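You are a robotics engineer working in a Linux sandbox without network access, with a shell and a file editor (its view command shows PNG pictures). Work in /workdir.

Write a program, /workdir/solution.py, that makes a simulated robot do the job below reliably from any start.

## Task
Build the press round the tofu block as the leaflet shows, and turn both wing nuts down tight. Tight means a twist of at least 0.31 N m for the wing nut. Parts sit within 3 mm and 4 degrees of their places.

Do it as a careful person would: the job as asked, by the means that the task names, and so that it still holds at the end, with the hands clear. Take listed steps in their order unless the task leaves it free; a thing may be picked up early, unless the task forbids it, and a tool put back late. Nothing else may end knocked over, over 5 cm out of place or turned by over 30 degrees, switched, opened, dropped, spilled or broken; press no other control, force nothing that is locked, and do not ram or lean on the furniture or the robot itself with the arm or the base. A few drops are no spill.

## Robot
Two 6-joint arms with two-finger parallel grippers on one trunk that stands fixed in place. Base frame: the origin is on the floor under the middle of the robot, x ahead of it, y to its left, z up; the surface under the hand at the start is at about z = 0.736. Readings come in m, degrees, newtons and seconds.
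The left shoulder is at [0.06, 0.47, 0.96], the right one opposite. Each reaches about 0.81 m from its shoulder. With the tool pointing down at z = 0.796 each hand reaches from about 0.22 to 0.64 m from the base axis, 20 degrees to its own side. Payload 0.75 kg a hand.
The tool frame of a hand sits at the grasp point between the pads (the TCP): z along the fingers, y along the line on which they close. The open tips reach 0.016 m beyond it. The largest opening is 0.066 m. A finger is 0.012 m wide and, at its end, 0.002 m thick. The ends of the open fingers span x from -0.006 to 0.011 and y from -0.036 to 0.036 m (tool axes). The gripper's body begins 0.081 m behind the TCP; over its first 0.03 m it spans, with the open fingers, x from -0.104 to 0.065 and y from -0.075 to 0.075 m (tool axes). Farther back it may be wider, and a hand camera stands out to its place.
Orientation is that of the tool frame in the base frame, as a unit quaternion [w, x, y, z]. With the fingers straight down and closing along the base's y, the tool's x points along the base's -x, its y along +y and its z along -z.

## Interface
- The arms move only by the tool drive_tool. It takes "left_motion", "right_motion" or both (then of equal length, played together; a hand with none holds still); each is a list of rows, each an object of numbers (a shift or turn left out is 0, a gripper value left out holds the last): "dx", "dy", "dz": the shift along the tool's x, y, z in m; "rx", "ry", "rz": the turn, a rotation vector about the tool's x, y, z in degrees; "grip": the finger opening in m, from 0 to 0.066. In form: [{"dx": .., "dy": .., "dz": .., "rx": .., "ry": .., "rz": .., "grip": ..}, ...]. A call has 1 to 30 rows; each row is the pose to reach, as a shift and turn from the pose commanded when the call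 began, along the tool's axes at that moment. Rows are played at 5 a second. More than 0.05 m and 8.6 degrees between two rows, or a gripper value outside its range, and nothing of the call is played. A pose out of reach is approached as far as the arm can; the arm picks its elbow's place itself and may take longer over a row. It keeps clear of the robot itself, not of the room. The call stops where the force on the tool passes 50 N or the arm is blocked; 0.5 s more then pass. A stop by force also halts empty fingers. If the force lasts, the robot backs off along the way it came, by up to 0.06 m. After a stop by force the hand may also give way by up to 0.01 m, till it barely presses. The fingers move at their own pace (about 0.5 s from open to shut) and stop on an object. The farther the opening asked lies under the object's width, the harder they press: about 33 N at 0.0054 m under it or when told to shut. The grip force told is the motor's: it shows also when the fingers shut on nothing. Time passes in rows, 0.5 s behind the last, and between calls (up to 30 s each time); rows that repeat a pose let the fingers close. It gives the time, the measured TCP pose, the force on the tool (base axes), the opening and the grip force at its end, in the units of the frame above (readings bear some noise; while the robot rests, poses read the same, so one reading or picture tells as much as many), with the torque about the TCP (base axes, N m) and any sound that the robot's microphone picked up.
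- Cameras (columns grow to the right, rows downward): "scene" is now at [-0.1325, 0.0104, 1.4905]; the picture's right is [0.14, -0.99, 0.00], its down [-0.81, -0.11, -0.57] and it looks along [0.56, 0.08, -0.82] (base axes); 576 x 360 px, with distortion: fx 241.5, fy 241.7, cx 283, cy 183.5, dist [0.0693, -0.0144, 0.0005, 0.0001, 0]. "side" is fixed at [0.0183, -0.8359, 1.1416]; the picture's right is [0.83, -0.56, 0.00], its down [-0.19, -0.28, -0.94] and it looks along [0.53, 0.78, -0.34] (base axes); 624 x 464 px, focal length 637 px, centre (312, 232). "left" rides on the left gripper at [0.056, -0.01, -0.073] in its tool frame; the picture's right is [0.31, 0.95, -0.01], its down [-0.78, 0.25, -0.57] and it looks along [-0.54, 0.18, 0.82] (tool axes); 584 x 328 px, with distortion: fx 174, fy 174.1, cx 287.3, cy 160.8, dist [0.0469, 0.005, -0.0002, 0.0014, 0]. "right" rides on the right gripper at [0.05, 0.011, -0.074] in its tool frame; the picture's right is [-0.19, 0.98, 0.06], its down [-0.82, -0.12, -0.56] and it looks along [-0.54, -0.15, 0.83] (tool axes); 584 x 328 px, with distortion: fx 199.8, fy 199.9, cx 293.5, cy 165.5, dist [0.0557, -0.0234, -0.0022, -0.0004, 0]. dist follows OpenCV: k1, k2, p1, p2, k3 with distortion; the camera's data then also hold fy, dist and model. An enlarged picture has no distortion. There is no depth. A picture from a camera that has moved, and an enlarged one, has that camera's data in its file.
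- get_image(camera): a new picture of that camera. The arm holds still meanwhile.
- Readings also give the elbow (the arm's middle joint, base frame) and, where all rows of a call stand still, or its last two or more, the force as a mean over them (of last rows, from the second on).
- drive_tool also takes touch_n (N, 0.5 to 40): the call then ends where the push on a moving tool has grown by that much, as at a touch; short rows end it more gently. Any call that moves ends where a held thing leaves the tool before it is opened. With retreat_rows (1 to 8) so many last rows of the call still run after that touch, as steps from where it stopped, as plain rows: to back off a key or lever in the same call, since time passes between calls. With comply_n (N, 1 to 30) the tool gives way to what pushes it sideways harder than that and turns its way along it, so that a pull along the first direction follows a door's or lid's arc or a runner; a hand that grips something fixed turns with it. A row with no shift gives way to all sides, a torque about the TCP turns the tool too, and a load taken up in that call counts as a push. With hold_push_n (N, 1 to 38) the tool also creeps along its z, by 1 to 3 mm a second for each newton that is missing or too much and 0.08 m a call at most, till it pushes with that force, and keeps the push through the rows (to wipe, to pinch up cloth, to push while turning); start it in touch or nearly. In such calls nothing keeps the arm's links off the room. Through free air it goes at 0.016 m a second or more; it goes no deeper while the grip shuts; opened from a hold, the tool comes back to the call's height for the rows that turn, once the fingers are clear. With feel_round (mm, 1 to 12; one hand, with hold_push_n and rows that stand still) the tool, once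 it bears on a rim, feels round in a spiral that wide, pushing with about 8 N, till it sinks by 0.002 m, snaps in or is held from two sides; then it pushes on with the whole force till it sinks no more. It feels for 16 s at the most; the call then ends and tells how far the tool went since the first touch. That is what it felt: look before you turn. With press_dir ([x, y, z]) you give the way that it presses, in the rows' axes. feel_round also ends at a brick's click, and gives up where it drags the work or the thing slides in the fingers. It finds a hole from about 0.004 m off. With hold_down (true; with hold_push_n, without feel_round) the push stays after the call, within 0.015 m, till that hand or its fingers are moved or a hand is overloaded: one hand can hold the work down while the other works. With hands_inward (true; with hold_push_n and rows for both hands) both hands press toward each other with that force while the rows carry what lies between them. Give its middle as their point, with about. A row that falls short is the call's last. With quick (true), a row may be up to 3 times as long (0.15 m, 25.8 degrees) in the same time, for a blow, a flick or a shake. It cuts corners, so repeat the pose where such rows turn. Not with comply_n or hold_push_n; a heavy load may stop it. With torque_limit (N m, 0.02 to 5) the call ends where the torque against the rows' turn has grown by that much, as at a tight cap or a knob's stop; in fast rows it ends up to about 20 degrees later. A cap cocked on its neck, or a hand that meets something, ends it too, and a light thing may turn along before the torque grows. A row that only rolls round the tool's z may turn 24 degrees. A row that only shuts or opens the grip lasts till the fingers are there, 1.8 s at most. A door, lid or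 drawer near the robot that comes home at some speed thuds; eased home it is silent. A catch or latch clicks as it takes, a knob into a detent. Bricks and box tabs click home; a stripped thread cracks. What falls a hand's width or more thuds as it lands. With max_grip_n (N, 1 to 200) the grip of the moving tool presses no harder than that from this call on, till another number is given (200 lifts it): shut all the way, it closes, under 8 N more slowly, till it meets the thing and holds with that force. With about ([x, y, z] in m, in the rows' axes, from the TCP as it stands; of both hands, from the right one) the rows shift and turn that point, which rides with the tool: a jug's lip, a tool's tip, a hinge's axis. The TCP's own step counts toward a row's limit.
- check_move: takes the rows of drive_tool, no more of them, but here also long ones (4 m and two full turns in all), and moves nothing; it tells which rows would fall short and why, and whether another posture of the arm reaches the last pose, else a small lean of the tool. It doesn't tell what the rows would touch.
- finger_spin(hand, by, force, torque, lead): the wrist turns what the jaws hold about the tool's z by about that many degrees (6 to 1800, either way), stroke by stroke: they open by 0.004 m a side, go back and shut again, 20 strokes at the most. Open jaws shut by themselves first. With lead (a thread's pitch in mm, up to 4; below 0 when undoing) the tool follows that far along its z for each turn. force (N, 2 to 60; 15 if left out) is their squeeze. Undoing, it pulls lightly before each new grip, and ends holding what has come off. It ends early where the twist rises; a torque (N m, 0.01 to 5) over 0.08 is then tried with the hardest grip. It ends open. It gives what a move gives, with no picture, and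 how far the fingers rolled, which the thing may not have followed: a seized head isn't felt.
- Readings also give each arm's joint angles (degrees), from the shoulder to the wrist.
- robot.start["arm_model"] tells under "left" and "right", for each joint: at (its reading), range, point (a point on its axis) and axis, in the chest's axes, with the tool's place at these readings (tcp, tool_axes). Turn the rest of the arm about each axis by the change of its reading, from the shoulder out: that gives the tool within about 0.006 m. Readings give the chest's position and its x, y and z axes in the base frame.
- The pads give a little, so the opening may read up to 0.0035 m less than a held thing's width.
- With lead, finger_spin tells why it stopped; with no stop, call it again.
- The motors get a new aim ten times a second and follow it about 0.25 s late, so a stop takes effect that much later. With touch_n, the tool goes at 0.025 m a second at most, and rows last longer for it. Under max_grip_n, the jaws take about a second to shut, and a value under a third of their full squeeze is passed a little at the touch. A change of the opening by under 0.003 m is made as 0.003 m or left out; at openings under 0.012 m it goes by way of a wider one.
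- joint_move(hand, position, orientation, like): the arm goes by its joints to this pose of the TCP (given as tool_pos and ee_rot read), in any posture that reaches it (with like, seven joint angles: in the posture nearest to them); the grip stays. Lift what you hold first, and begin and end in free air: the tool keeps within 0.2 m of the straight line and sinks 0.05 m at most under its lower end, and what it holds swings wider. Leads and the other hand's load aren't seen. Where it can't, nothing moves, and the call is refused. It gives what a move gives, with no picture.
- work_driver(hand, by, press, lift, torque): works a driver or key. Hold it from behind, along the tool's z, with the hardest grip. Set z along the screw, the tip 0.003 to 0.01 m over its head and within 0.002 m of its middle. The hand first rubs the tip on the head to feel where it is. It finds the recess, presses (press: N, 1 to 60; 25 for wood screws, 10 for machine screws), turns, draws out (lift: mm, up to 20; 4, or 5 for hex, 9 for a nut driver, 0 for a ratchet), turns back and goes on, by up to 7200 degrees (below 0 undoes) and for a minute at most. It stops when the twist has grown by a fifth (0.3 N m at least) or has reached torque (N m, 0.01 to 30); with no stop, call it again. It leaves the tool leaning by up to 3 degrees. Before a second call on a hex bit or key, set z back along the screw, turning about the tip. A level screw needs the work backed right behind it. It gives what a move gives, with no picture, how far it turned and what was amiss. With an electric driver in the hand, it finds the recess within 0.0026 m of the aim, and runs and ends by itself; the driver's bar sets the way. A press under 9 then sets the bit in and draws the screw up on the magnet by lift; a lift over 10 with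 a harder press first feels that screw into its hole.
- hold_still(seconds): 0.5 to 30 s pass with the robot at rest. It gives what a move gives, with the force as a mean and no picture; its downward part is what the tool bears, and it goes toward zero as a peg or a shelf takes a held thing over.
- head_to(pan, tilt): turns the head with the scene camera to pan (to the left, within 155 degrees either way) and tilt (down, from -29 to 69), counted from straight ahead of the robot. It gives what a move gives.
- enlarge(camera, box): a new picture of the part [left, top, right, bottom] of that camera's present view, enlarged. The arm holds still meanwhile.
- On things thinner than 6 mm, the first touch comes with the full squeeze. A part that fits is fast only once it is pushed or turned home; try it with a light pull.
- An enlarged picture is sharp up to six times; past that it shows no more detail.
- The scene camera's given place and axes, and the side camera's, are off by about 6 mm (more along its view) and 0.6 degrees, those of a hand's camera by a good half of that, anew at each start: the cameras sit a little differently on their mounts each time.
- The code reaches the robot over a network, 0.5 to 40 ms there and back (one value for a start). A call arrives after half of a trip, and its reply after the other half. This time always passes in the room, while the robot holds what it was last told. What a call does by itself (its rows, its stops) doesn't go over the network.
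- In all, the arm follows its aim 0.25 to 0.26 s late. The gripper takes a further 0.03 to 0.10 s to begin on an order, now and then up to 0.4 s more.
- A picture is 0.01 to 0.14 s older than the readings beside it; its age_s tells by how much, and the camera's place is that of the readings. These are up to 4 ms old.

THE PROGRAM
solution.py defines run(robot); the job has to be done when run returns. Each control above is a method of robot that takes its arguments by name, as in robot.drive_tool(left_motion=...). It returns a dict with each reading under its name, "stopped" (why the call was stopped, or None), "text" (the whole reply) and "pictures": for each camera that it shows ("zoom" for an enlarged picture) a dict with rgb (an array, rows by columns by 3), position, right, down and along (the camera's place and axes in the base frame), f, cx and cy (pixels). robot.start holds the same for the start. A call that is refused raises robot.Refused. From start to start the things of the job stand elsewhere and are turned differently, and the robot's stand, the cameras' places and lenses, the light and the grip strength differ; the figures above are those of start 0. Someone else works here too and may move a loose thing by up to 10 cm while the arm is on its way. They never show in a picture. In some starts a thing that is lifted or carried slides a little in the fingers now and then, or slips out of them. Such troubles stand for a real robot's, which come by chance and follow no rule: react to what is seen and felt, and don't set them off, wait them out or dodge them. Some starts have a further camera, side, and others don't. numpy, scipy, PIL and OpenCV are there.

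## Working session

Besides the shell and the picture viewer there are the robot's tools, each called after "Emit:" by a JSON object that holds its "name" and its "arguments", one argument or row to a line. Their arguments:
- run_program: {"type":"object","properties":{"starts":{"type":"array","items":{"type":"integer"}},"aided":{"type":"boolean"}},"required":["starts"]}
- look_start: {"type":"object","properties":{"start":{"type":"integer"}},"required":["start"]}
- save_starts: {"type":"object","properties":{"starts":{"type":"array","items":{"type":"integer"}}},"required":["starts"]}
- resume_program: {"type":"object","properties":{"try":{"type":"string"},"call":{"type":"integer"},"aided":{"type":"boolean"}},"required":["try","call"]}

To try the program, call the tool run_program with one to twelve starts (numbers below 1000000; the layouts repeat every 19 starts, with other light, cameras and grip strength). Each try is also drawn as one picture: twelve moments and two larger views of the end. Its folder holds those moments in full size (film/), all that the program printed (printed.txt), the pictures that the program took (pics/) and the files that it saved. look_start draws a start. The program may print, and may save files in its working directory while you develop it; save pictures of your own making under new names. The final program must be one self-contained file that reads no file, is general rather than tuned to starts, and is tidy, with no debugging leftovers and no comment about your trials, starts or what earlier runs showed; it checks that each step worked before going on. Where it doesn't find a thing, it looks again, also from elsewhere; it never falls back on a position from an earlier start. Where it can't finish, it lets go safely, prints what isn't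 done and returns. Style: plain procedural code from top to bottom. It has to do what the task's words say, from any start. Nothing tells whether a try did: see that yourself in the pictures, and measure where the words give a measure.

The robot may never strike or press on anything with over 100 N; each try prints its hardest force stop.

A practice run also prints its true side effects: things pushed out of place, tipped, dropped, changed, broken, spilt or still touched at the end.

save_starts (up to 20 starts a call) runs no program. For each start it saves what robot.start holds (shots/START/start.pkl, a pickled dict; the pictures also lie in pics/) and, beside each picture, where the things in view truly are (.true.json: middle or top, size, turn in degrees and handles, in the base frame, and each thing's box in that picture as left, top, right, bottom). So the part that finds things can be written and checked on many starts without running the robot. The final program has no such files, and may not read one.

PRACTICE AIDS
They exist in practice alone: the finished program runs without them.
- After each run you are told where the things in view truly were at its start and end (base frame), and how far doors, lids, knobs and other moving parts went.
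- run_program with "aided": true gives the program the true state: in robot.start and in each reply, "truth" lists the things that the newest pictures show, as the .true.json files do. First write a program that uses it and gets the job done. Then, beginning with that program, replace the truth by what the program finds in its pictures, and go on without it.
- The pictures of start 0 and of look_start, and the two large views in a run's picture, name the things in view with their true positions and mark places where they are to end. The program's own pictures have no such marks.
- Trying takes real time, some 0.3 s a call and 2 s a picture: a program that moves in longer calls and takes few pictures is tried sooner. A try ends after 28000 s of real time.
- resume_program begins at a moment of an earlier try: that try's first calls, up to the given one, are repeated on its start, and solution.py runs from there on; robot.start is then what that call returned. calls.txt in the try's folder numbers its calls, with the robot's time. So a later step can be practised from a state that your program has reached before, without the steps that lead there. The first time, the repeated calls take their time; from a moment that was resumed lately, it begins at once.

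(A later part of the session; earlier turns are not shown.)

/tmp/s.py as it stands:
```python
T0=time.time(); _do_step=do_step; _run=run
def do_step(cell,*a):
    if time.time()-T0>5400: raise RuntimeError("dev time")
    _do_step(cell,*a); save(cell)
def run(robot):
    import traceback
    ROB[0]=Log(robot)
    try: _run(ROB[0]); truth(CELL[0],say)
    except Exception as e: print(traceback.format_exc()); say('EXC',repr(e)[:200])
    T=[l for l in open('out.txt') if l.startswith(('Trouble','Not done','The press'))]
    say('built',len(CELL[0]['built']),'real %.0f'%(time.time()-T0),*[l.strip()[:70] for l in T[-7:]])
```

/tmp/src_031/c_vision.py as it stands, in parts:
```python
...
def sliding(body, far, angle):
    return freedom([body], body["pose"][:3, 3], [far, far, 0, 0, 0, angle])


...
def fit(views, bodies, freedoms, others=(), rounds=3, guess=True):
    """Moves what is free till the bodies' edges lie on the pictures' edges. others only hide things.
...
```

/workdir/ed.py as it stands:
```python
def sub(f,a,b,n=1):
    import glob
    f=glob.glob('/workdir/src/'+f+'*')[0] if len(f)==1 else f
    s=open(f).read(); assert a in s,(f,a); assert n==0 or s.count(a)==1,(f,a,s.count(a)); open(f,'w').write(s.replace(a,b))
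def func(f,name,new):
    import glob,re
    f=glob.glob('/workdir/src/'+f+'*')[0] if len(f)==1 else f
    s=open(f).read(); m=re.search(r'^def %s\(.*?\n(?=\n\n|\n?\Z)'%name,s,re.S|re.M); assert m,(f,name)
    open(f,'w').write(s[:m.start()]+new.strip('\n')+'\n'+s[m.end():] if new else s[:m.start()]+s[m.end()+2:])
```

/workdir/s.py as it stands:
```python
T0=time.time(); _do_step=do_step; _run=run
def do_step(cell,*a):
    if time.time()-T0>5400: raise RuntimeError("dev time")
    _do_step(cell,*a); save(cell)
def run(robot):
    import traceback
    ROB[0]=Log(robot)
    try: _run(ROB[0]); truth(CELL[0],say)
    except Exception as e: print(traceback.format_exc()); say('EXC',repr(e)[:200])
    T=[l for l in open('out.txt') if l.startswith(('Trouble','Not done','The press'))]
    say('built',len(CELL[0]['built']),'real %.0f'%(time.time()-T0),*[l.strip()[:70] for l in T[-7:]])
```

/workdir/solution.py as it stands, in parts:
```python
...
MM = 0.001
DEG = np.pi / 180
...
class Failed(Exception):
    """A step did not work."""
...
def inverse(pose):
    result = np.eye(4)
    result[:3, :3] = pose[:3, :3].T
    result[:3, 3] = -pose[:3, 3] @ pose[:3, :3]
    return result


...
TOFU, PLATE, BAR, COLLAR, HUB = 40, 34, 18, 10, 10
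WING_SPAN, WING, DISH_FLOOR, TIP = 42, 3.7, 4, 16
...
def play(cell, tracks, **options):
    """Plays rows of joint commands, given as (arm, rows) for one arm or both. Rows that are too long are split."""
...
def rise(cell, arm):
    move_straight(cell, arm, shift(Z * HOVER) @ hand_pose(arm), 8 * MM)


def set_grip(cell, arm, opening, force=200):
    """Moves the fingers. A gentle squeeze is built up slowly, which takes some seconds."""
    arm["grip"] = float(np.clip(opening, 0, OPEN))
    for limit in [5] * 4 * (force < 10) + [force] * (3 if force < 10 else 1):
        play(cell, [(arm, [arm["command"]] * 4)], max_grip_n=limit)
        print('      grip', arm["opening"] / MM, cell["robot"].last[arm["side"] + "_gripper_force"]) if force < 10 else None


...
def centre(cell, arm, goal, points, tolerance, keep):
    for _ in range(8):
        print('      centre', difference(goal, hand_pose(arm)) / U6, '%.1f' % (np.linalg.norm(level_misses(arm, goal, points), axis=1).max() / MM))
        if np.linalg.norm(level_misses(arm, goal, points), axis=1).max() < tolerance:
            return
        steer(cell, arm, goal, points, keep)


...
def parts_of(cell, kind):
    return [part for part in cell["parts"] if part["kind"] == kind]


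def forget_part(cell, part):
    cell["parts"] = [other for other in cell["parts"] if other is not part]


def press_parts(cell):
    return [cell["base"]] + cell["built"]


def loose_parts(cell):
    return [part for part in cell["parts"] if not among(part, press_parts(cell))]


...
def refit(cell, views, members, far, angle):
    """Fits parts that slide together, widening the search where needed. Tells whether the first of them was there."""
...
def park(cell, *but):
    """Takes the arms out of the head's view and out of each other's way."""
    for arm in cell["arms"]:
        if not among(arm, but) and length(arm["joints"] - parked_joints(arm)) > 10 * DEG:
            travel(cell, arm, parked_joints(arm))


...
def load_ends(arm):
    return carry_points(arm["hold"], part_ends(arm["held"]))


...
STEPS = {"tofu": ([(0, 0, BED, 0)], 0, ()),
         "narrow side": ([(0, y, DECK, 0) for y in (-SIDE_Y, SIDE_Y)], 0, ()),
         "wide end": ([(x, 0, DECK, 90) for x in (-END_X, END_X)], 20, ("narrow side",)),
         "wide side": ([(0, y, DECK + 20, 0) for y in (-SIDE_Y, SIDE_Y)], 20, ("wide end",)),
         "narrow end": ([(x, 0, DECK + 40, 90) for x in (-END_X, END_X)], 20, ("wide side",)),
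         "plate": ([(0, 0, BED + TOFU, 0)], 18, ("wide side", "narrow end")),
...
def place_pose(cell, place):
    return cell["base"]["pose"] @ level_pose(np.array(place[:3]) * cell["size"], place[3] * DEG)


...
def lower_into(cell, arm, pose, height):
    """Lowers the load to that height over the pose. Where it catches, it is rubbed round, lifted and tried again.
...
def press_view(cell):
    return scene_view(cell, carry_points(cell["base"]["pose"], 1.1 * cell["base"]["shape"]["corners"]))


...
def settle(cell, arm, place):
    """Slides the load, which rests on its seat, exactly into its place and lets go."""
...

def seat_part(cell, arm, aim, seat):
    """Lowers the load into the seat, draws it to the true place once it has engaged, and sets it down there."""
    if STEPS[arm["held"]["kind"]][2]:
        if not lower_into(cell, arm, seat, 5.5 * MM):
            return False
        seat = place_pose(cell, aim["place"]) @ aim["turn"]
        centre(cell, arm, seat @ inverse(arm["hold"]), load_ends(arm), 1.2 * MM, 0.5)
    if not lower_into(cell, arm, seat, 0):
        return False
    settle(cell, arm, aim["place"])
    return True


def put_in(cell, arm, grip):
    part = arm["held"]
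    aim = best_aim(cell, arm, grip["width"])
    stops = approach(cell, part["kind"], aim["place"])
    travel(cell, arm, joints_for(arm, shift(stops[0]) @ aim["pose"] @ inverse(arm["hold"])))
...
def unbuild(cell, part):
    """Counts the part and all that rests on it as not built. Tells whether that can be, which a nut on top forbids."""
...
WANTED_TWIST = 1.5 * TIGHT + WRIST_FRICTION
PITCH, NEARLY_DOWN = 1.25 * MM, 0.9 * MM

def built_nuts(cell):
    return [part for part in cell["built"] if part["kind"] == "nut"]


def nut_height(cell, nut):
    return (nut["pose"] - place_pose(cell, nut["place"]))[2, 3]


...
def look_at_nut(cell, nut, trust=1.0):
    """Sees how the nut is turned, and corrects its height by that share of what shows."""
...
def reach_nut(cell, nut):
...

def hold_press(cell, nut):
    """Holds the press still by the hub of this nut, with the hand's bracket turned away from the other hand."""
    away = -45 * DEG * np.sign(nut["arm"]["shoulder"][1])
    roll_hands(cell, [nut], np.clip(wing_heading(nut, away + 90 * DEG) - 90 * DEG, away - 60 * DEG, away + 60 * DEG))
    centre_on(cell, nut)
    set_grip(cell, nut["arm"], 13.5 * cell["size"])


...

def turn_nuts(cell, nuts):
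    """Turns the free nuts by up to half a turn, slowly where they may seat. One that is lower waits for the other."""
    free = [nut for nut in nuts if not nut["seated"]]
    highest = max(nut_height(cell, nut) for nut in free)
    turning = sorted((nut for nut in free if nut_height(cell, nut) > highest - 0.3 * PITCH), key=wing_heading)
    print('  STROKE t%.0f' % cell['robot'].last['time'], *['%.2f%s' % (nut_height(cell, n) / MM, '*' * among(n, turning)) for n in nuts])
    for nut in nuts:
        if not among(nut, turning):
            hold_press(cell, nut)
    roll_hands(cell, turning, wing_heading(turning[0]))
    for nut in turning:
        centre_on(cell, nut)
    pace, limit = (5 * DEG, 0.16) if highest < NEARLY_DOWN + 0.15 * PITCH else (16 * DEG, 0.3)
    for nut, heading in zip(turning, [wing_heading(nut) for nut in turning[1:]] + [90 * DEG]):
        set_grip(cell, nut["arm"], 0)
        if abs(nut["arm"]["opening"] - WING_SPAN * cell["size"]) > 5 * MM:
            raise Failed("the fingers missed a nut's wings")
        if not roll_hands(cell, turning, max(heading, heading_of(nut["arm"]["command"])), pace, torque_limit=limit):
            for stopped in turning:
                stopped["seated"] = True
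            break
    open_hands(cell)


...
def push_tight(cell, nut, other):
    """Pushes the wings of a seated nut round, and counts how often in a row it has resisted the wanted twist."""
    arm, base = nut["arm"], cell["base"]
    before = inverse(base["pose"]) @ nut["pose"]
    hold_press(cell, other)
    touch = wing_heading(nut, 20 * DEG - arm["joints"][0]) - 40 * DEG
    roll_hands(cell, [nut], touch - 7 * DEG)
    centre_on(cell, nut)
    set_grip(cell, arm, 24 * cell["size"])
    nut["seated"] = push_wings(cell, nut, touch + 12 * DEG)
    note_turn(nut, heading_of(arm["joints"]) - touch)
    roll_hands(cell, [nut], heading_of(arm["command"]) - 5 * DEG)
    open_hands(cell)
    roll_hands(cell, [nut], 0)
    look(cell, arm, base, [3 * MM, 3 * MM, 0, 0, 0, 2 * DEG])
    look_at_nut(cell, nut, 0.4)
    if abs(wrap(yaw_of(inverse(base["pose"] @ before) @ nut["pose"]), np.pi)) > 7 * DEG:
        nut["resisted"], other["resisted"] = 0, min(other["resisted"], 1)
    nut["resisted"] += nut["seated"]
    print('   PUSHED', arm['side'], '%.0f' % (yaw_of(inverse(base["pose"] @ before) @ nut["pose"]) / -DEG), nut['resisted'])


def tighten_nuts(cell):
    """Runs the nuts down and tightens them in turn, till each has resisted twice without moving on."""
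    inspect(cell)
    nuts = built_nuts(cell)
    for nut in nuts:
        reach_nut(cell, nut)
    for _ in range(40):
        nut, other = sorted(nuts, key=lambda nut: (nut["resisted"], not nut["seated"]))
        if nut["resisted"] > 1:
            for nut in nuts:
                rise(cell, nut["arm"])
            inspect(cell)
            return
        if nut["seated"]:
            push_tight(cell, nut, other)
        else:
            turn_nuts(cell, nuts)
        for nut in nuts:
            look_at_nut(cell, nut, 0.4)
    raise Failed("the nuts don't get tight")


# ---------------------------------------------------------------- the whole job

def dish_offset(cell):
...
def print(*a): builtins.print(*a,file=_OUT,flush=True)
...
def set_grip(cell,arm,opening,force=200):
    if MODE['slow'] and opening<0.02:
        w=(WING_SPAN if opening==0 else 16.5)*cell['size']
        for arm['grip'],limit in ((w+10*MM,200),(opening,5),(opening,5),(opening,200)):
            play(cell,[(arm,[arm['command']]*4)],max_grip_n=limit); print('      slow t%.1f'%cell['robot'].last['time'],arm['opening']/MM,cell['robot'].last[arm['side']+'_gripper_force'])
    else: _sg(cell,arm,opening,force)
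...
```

```bash
cd /workdir && for s in 58 60 57; do echo == $s; grep "STROKE\|PUSHED\|WIND\|STOP" runs/030_start$s/out.txt | tail -24 | cut -c1-190; done
```

```text
== 58
  STROKE t2260 6.01* 6.03*
  STROKE t2282 5.30* 5.41*
  STROKE t2302 4.57* 4.73*
  STROKE t2324 3.85* 3.98*
  STROKE t2340 3.14* 3.40*
  STROKE t2353 2.45* 2.60*
  STROKE t2367 1.79* 1.93*
  STROKE t2384 1.07* 1.30*
  STROKE t2396 0.37* 0.63*
  STROKE t2426 -0.38 0.01*
  STROKE t2450 -0.11* -0.70
  STROKE t2476 -0.98* -0.67*
  STROKE t2500 -1.74 -1.32*
  [1607] STOP drive_tool stopped in row 13 (left hand): the torque grew by the amount asked; the commanded pose is now the measured one
   WIND left t2547 -6.7:0.05 -5.7:0.03 -4.9:0.04 -3.4:0.09 -2.6:0.08 -1.8:0.05 -0.7:0.07 0.1:0.13 1.2:0.21 1.8:0.18 2.2:0.33 2.2:0.46 2.3:0.72
   PUSHED left 2 1
  STROKE t2551 -1.30* -1.77
  [1665] STOP drive_tool stopped in row 13 (right hand): the torque grew by the amount asked; the commanded pose is now the measured one
   WIND right t2632 -7.0:0.03 -6.3:0.05 -5.0:0.01 -4.3:0.07 -3.4:0.13 -2.6:0.19 -2.0:0.18 -1.5:0.12 -0.4:0.14 0.6:0.20 1.1:0.15 1.4:0.25 1.9:0.29 2.3:0.26 3.2:0.25 3.6:0.26 4.0:0.27 4.4:0.30
   PUSHED right 23 1
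   WIND right t2655 -6.8:0.07 -6.2:0.06 -4.8:0.01 -3.9:0.02 -2.7:0.01 -1.9:0.01 -1.3:0.10 0.1:0.09 0.3:0.42 0.3:0.41 0.7:0.73
   PUSHED right 0 2
   WIND left t2687 -7.4:0.08 -6.0:0.04 -5.4:0.08 -4.2:0.06 -3.6:0.05 -2.5:0.08 -0.9:0.05 -0.3:0.11 0.8:0.11 1.0:0.41 1.2:0.63
   PUSHED left -0 2
== 60
  STROKE t1778 2.51* 2.48*
  STROKE t1803 1.78* 1.86*
  STROKE t1826 1.16* 1.24*
  STROKE t1840 0.55* 0.65*
  [1243] STOP drive_tool stopped in row 26 (left hand): the torque grew by the amount asked; the commanded pose is now the measured one
   WIND right t1896 -6.5:0.08 -5.4:0.05 -4.3:0.09 -3.9:0.08 -2.8:0.08 -1.6:0.11 -0.5:0.11 0.4:0.19 0.7:0.21 1.1:0.21 2.1:0.24 2.4:0.20 2.8:0.22 3.2:0.21 3.8:0.24 4.1:0.14 5.1:0.24 5.4:0.19 6
   PUSHED right 14 0
   WIND left t1933 -6.5:0.04 -5.9:0.07 -4.7:0.03 -4.0:0.05 -2.7:0.04 -2.0:0.10 -1.3:0.12 -0.2:0.12 0.7:0.18 1.2:0.25 1.5:0.28 2.2:0.41 2.2:0.34 2.6:0.41 3.4:0.48 3.7:0.43 3.9:0.49 4.7:0.48 5
  [1347] STOP drive_tool stopped in row 1 (left hand): the held thing left the tool; the commanded pose is now the measured one
   PUSHED left 7 1
  STROKE t1938 0.09* 0.04
  [1372] STOP drive_tool stopped in row 3 (right hand): the torque grew by the amount asked; the commanded pose is now the measured one
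   WIND right t2028 -6.0:0.08 -5.1:0.02 -3.8:0.06 -2.8:0.08 -1.7:0.11 -0.5:0.03 0.3:0.03 1.0:0.08 2.2:0.06 3.2:0.10 4.1:0.06 5.2:0.06 6.2:0.03 6.9:0.03 8.6:0.04 9.0:0.05 10.2:0.05 11.2:0.07 
  [1477] STOP drive_tool stopped in row 1 (right hand): the held thing left the tool; the commanded pose is now the measured one
   PUSHED right 44 0
  STROKE t2034 0.91* -0.19
  [1504] STOP drive_tool stopped in row 2 (right hand): the torque grew by the amount asked; the commanded pose is now the measured one
   WIND right t2083 -6.8:0.05 -5.9:0.09 -4.6:0.11 -3.8:0.09 -2.9:0.12 -2.1:0.10 -0.6:0.16 -0.3:0.14 0.7:0.21 1.1:0.11 2.0:0.27 2.3:0.37 2.5:0.49 3.2:0.51 3.4:0.43 4.0:0.50 4.6:0.49 5.1:0.51 
  [1551] STOP drive_tool stopped in row 1 (right hand): the held thing left the tool; the commanded pose is now the measured one
   PUSHED right 10 1
   WIND right t2105 -6.5:0.08 -5.5:0.06 -4.5:0.06 -3.7:0.08 -2.7:0.08 -1.8:0.06 -0.9:0.09 0.0:0.15 0.5:0.38 0.8:0.55 1.3:0.57
   PUSHED right 1 2
   WIND left t2127 -6.4:0.03 -5.3:0.06 -4.7:0.09 -3.4:0.03 -2.9:0.08 -1.8:0.18 -1.3:0.11 -0.0:0.11 0.1:0.65
   PUSHED left 0 2
== 57
  STROKE t1526 5.84* 5.47*
  STROKE t1548 5.17* 5.45*
  STROKE t1572 4.48 4.94*
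  STROKE t1592 4.79* 4.50*
  STROKE t1607 3.95* 3.94*
  STROKE t1619 3.18* 3.38*
  STROKE t1641 2.43* 2.79*
  STROKE t1660 1.71* 2.05*
  STROKE t1674 1.08* 1.43*
  STROKE t1689 0.32 0.79*
  STROKE t1715 0.63* 0.13
  STROKE t1740 -0.15* 0.22*
  STROKE t1762 -0.82 -0.35*
  [1141] STOP drive_tool stopped in row 13 (left hand): the torque grew by the amount asked; the commanded pose is now the measured one
   WIND left t1803 -6.5:0.01 -5.5:0.01 -4.7:-0.01 -3.8:0.06 -2.6:0.04 -1.7:0.06 -0.8:0.06 0.5:0.08 1.7:0.08 2.6:0.03 3.5:0.09 4.2:0.16 4.9:0.22 5.3:0.29 5.6:0.26 5.8:0.36 6.2:0.42 6.5:0.51 6
   PUSHED left 3 1
  STROKE t1807 -0.22* -0.95
  [1197] STOP drive_tool stopped in row 27 (right hand): the torque grew by the amount asked; the commanded pose is now the measured one
   WIND right t1848 -6.0:0.07 -5.5:0.07 -3.8:0.07 -2.9:0.07 -1.9:0.15 -0.9:0.12 0.1:0.05 0.1:0.85
   PUSHED right 0 1
   WIND right t1876 -5.6:0.08 -4.5:0.12 -3.7:0.04 -2.6:0.06 -1.3:0.05 -0.7:0.14 0.4:0.11 0.3:0.91
   PUSHED right 0 2
   WIND left t1898 -6.3:0.05 -5.2:0.09 -4.4:0.04 -3.4:0.08 -1.9:0.05 -1.0:0.06 -0.2:0.03 -0.2:0.86
   PUSHED left -0 2
```

```bash
cd /workdir && PYTHONPATH=$PYTHONPATH:/workdir python cr.py 030 0 1 23 57 58 60 61 62 64 65
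```

```text
(no output)
```

View /tmp/m.png

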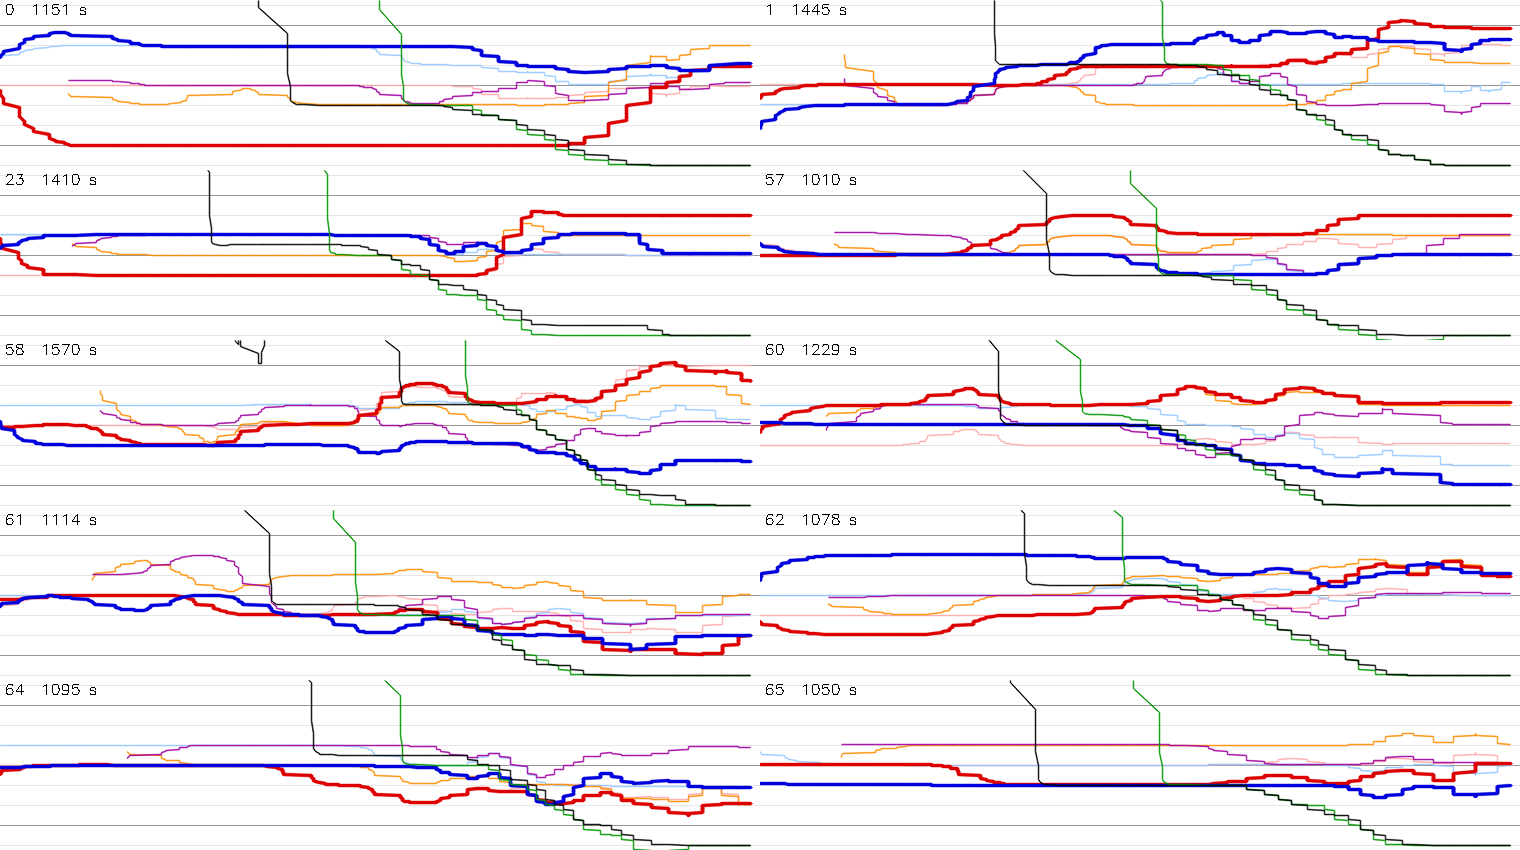

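```bash
cd /workdir && cat > /tmp/e.py <<'E'
from ed import *
sub('l','''def hold_press(cell, nut):''','''def close_gently(cell, arm, width, opening):
    """Closes on a nut where it is so many mm wide, without jolting the press."""
    for arm["grip"], force in zip(np.r_[width + 10, opening, opening] * cell["size"], (200, 5, 200)):
        play(cell, [(arm, [arm["command"]] * 4)], max_grip_n=force)


def hold_press(cell, nut):''')
sub('l','''    set_grip(cell, nut["arm"], 13.5 * cell["size"])''','''    close_gently(cell, nut["arm"], 16.5, 13.5)''')
sub('l','''        set_grip(cell, nut["arm"], 0)
''','''        close_gently(cell, nut["arm"], WING_SPAN, 0)
''')
sub('l','''def turn_nuts(cell, nuts):
    """Turns the free nuts by up to half a turn, slowly where they may seat. One that is lower waits for the other."""
    free = [nut for nut in nuts if not nut["seated"]]
    highest = max(nut_height(cell, nut) for nut in free)
    turning = sorted((nut for nut in free if nut_height(cell, nut) > highest - 0.3 * PITCH), key=wing_heading)
''','''def plate_drift(cell):
    """How far the plate is off its place along the bar."""
    return (inverse(cell["base"]["pose"]) @ parts_of(cell, "plate")[0]["pose"])[0, 3]


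def lag(cell, nut, drift):
    """How far a nut is behind. The plate creeps toward the lower nut, so the one that it has drifted from is to lead."""
    return nut_height(cell, nut) - np.sign(nut["place"][0]) * np.clip(0.1 * drift, -0.35 * MM, 0.35 * MM)


def turn_nuts(cell, nuts, drift):
    """Turns the free nuts by up to half a turn, slowly where they may seat. One that is ahead waits for the other."""
    free = [nut for nut in nuts if not nut["seated"]]
    most = max(lag(cell, nut, drift) for nut in free)
    turning = sorted((nut for nut in free if lag(cell, nut, drift) > most - 0.3 * PITCH), key=wing_heading)
    may_seat = len(free) < 2 or np.mean([nut_height(cell, nut) for nut in nuts]) < NEARLY_DOWN
''')
sub('l','if highest < NEARLY_DOWN + 0.15 * PITCH else','if may_seat else')
sub('l','1.25 * MM, 0.9 * MM','1.25 * MM, 1.0 * MM')
sub('l','''    nut["resisted"] += nut["seated"]
''','''    nut["resisted"] = nut["resisted"] + 1 if nut["seated"] else 0
''')
func('l','tighten_nuts','''
def tighten_nuts(cell):
    """Runs the nuts down and tightens them in turn, till each has resisted twice without moving on."""
    inspect(cell)
    nuts, drifts = built_nuts(cell), [plate_drift(cell)] * 2
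    for nut in nuts:
        reach_nut(cell, nut)
    while min(nut["resisted"] for nut in nuts) < 2:
        if len(drifts) > 45:
            raise Failed("the nuts don't get tight")
        foreseen = drifts[-1] + 3 * (drifts[-1] - drifts[-2])
        if all(nut["seated"] for nut in nuts):
            push_tight(cell, *sorted(nuts, key=lambda nut: (nut["resisted"], -lag(cell, nut, foreseen))))
        else:
            turn_nuts(cell, nuts, foreseen)
        measure_press(cell)
        drifts.append(plate_drift(cell))
        print('  PLATE t%.0f' % cell['robot'].last['time'], *['%s %.2f/%d %.2f %.2f' % (p['kind'], p['match'], p['seen'], *(inverse(cell["base"]["pose"]) @ p['pose'])[:2, 3] / MM) for p in parts_of(cell, 'plate') + parts_of(cell, 'bar')])
        for nut in nuts:
            look_at_nut(cell, nut, 0.4)
    for nut in nuts:
        rise(cell, nut["arm"])
    inspect(cell)
''')
func('k','inspect','''
def measure_press(cell):
    """Measures the press part by part. Gives the views by which it did."""
    views, press = [press_view(cell)], press_parts(cell)
    if not refit(cell, views, press, 2 * MM, 1.5 * DEG):
        raise Failed("the press is not where it was")
    fit(views, press, [sliding(part, 0.7 * MM, 0.6 * DEG) for part in press], loose_parts(cell))
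    return views


def inspect(cell):
    """Measures the press with the arms away. A part that has left its place is looked for."""
    park(cell)
    views = measure_press(cell)
    for part in [part for part in cell["built"][::-1] if part["match"] < 0.8 and part["seen"] > 40]:
        faint = part["match"] < 0.5 and part["kind"] != "nut"
        print('  DOUBT', part['kind'], part['match'], part['seen'])
        if not refit(cell, views, [part], 2 * MM, 1.5 * DEG) and faint and unbuild(cell, part):
            forget_part(cell, part)
            raise Failed(f"the {part['kind']} has left its place")
''')
func('k','seat_part','''
def seat_part(cell, arm, aim, seat):
    """Lowers the load into the seat, draws it to the true place once it has engaged, and sets it down there.

    What the rods guide is let go just before it touches, so that it doesn't drag the plate along.
    """
    kind = arm["held"]["kind"]
    if STEPS[kind][2]:
        if not lower_into(cell, arm, seat, 5.5 * MM):
            return False
        seat = place_pose(cell, aim["place"]) @ aim["turn"]
        centre(cell, arm, seat @ inverse(arm["hold"]), load_ends(arm), 1.2 * MM, 0.5)
    if not lower_into(cell, arm, seat, 2 * MM * (kind in ("bar", "collar"))):
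        return False
    settle(cell, arm, aim["place"])
    return True
''')
E
PYTHONPATH=$PYTHONPATH:/workdir python /tmp/e.py && cp s.py /tmp/s.py && python build.py /tmp/s.py && python lint.py solution.py; sed -n '/^def fit(/,/^def [a-z_]*(/p' src/c_vision.py | head -70; grep "slow t" runs/031_start*/out.txt | head -8; cat pl.py
```

```text
UNDEFINED STATE in new_cell
UNUSED begin
def fit(views, bodies, freedoms, others=(), rounds=3, guess=True):
    """Moves what is free till the bodies' edges lie on the pictures' edges. others only hide things.

    Each body gets "seen" (its samples in sight) and "match" (the share of them that found their edge); each freedom
    gets "doubt", the covariance that is left.
    """
    random = np.random.default_rng(0)
    size = sum(len(free["amount"]) for free in freedoms)
    doubt = np.eye(size)
    for body in bodies:
        body.update(seen=0, match=0.0)
    for view in views:
        view["match"] = 0.0
    for free in freedoms:
        free["doubt"] = free["basis"] @ free["basis"].T
    for lap in range(rounds):
        columns = []
        for number, view in enumerate(views):
            samples = visible_samples(view, bodies, list(others) + view.get("hiding", []), 9 if lap == 0 else 6)
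            if len(samples["body"]) < 3:
                continue
            rates = sample_rates(view, bodies, samples, freedoms)
            spread = np.sqrt(((rates @ doubt) * rates).sum(1))
            places, quality = edge_candidates(view, samples, np.minimum(3 * spread + (5 if lap == 1 else 3), 70))
            _, line, counts = np.unique(samples["line"], return_inverse=True, return_counts=True)
            bias = 0.15 ** 2 + (np.where(samples["crease"], 0.2, 0.1) * samples["density"]) ** 2
            weight = samples["trust"] * np.where(samples["crease"], 0.4, 1) / (0.3 ** 2 + counts[line] * bias)
            columns.append((rates, places, quality, weight, spread, samples["body"], np.full(len(weight), number),
                            samples["trust"] * np.where(samples["behind"] == samples["paint"], 0.3, 1)))
        if not columns:
            return
        rates, places, quality, weight, spread, owner, source, worth = (np.concatenate(c) for c in zip(*columns))
        amount = np.concatenate([free["amount"] for free in freedoms])
        starts = np.zeros((1, size))
        blurs = [2.0, 1.4, 1.0, 0.8, 0.8] if lap < rounds - 1 else [1.0, 0.8, 0.8, 0.8]
        wide = np.percentile(spread, 85)
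        if guess and lap == 0 and wide > 1.5:
            blur = float(np.clip(0.3 * wide, 2, 7))
            some = random.permutation(len(weight))[:300]
            guesses = random.normal(size=(3000 if wide > 5 else 400, size))
            guesses *= random.uniform(0.2, 1.3, (len(guesses), 1))
            misses = ((places[some] - (guesses @ rates[some].T)[..., None]) / blur).astype(np.float32)
            scores = (quality[some].astype(np.float32) / (1 + misses ** 2)).max(2) @ np.sqrt(weight[some])
            starts = np.r_[starts, guesses[np.argsort(-scores)[:24 if wide > 5 else 8]]]
            blurs = np.geomspace(blur * 1.2, 1.2, 9)
        step, doubt = match_edges(rates, places, quality, weight, amount, starts, blurs)
        first = 0
        for free in freedoms:
            own = slice(first, first + len(free["amount"]))
            first = own.stop
            motion = twist(free["basis"] @ step[own], free["about"])
            free["amount"] = free["amount"] + step[own]
            free["doubt"] = free["basis"] @ doubt[own, own] @ free["basis"].T
            free["about"] = carry_points(motion, free["about"])
            for member in free["members"]:
                member["pose"] = motion @ member["pose"]
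    hits = ramp((quality * np.exp(-0.5 * ((places - (rates @ step)[:, None]) / 1.3) ** 2)).max(1), 0.05, 0.4)
    for number, body in enumerate(bodies):
        own = owner == number
        body.update(seen=int(own.sum()), match=float(hits[own] @ worth[own] / (worth[own].sum() + 1e-9)))
    for number, view in enumerate(views):
        own = source == number
        view["match"] = float(hits[own] @ worth[own] / (worth[own].sum() + 1e-9))


runs/031_start76/out.txt:      slow t962.8 26.599999999999998 0.0
runs/031_start76/out.txt:      slow t964.7 16.0 7.9
runs/031_start76/out.txt:      slow t966.0 16.0 7.1
runs/031_start76/out.txt:      slow t967.4 16.0 9.6
runs/031_start76/out.txt:      slow t969.6 52.8 0.1
runs/031_start76/out.txt:      slow t971.7 42.9 7.0
runs/031_start76/out.txt:      slow t973.0 42.9 6.6
runs/031_start76/out.txt:      slow t974.3 42.2 31.0
# pl.py run_glob : own estimates of tofu/plate/bar offsets at the last checkpoints
from t13 import *
for run in sorted(glob.glob('runs/'+sys.argv[1])):
    ns=sorted(int(f.split('cell')[1][:-4]) for f in glob.glob(run+'/cell*')); out=[]
    C=[loadcell(run,n) for n in ns[-9:]]
    for c in [next((c for c in C if len(c['built'])==k),None) for k in (12,14,15)]+[C[-1]]:
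        if c and len(c['built'])>10: out.append(' '.join('%s%+.1f%+.1f'%(p['kind'][0],*(carry_points(inverse(c['base']['pose']),p['pose'][:3,3])/MM)[:2]) for p in c['built'] if p['kind'] in('tofu','plate','bar'))[0 if c is C[-1] else 10:])
    print(run[14:].rjust(3),'%.3f'%(c['size']/MM),' | '.join(out))
```

```bash
cd /workdir && cat > /tmp/e.py <<'E'
from ed import *
sub('l','''        if all(nut["seated"] for nut in nuts):
            push_tight(cell, *sorted(nuts, key=lambda nut: (nut["resisted"], -lag(cell, nut, foreseen))))
''','''        first, other = sorted(nuts, key=lambda nut: (nut["resisted"], -lag(cell, nut, foreseen)))
        if first["seated"]:
            push_tight(cell, first, other)
''')
E
PYTHONPATH=$PYTHONPATH:/workdir python /tmp/e.py && python build.py /tmp/s.py && python lint.py solution.py; sed -n '/^def close_gently/,/^def push_wings/p' src/l_nuts.py | head -64
```

```text
UNDEFINED STATE in new_cell
UNUSED begin
def close_gently(cell, arm, width, opening):
    """Closes on a nut where it is so many mm wide, without jolting the press."""
    for arm["grip"], force in zip(np.r_[width + 10, opening, opening] * cell["size"], (200, 5, 200)):
        play(cell, [(arm, [arm["command"]] * 4)], max_grip_n=force)


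def hold_press(cell, nut):
    """Holds the press still by the hub of this nut, with the hand's bracket turned away from the other hand."""
    away = -45 * DEG * np.sign(nut["arm"]["shoulder"][1])
    roll_hands(cell, [nut], np.clip(wing_heading(nut, away + 90 * DEG) - 90 * DEG, away - 60 * DEG, away + 60 * DEG))
    centre_on(cell, nut)
    close_gently(cell, nut["arm"], 16.5, 13.5)


def open_hands(cell):
    for arm in cell["arms"]:
        arm["grip"] = OPEN
    play(cell, [(arm, [arm["command"]] * 3) for arm in cell["arms"]])


def plate_drift(cell):
    """How far the plate is off its place along the bar."""
    return (inverse(cell["base"]["pose"]) @ parts_of(cell, "plate")[0]["pose"])[0, 3]


def lag(cell, nut, drift):
    """How far a nut is behind. The plate creeps toward the lower nut, so the one that it has drifted from is to lead."""
    return nut_height(cell, nut) - np.sign(nut["place"][0]) * np.clip(0.1 * drift, -0.35 * MM, 0.35 * MM)


def turn_nuts(cell, nuts, drift):
    """Turns the free nuts by up to half a turn, slowly where they may seat. One that is ahead waits for the other."""
    free = [nut for nut in nuts if not nut["seated"]]
    most = max(lag(cell, nut, drift) for nut in free)
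    turning = sorted((nut for nut in free if lag(cell, nut, drift) > most - 0.3 * PITCH), key=wing_heading)
    may_seat = len(free) < 2 or np.mean([nut_height(cell, nut) for nut in nuts]) < NEARLY_DOWN
    print('  STROKE t%.0f' % cell['robot'].last['time'], *['%.2f%s' % (nut_height(cell, n) / MM, '*' * among(n, turning)) for n in nuts])
    for nut in nuts:
        if not among(nut, turning):
            hold_press(cell, nut)
    roll_hands(cell, turning, wing_heading(turning[0]))
    for nut in turning:
        centre_on(cell, nut)
    pace, limit = (5 * DEG, 0.16) if may_seat else (16 * DEG, 0.3)
    for nut, heading in zip(turning, [wing_heading(nut) for nut in turning[1:]] + [90 * DEG]):
        close_gently(cell, nut["arm"], WING_SPAN, 0)
        if abs(nut["arm"]["opening"] - WING_SPAN * cell["size"]) > 5 * MM:
            raise Failed("the fingers missed a nut's wings")
        if not roll_hands(cell, turning, max(heading, heading_of(nut["arm"]["command"])), pace, torque_limit=limit):
            for stopped in turning:
                stopped["seated"] = True
            break
    open_hands(cell)


def push_wings(cell, nut, last):
```

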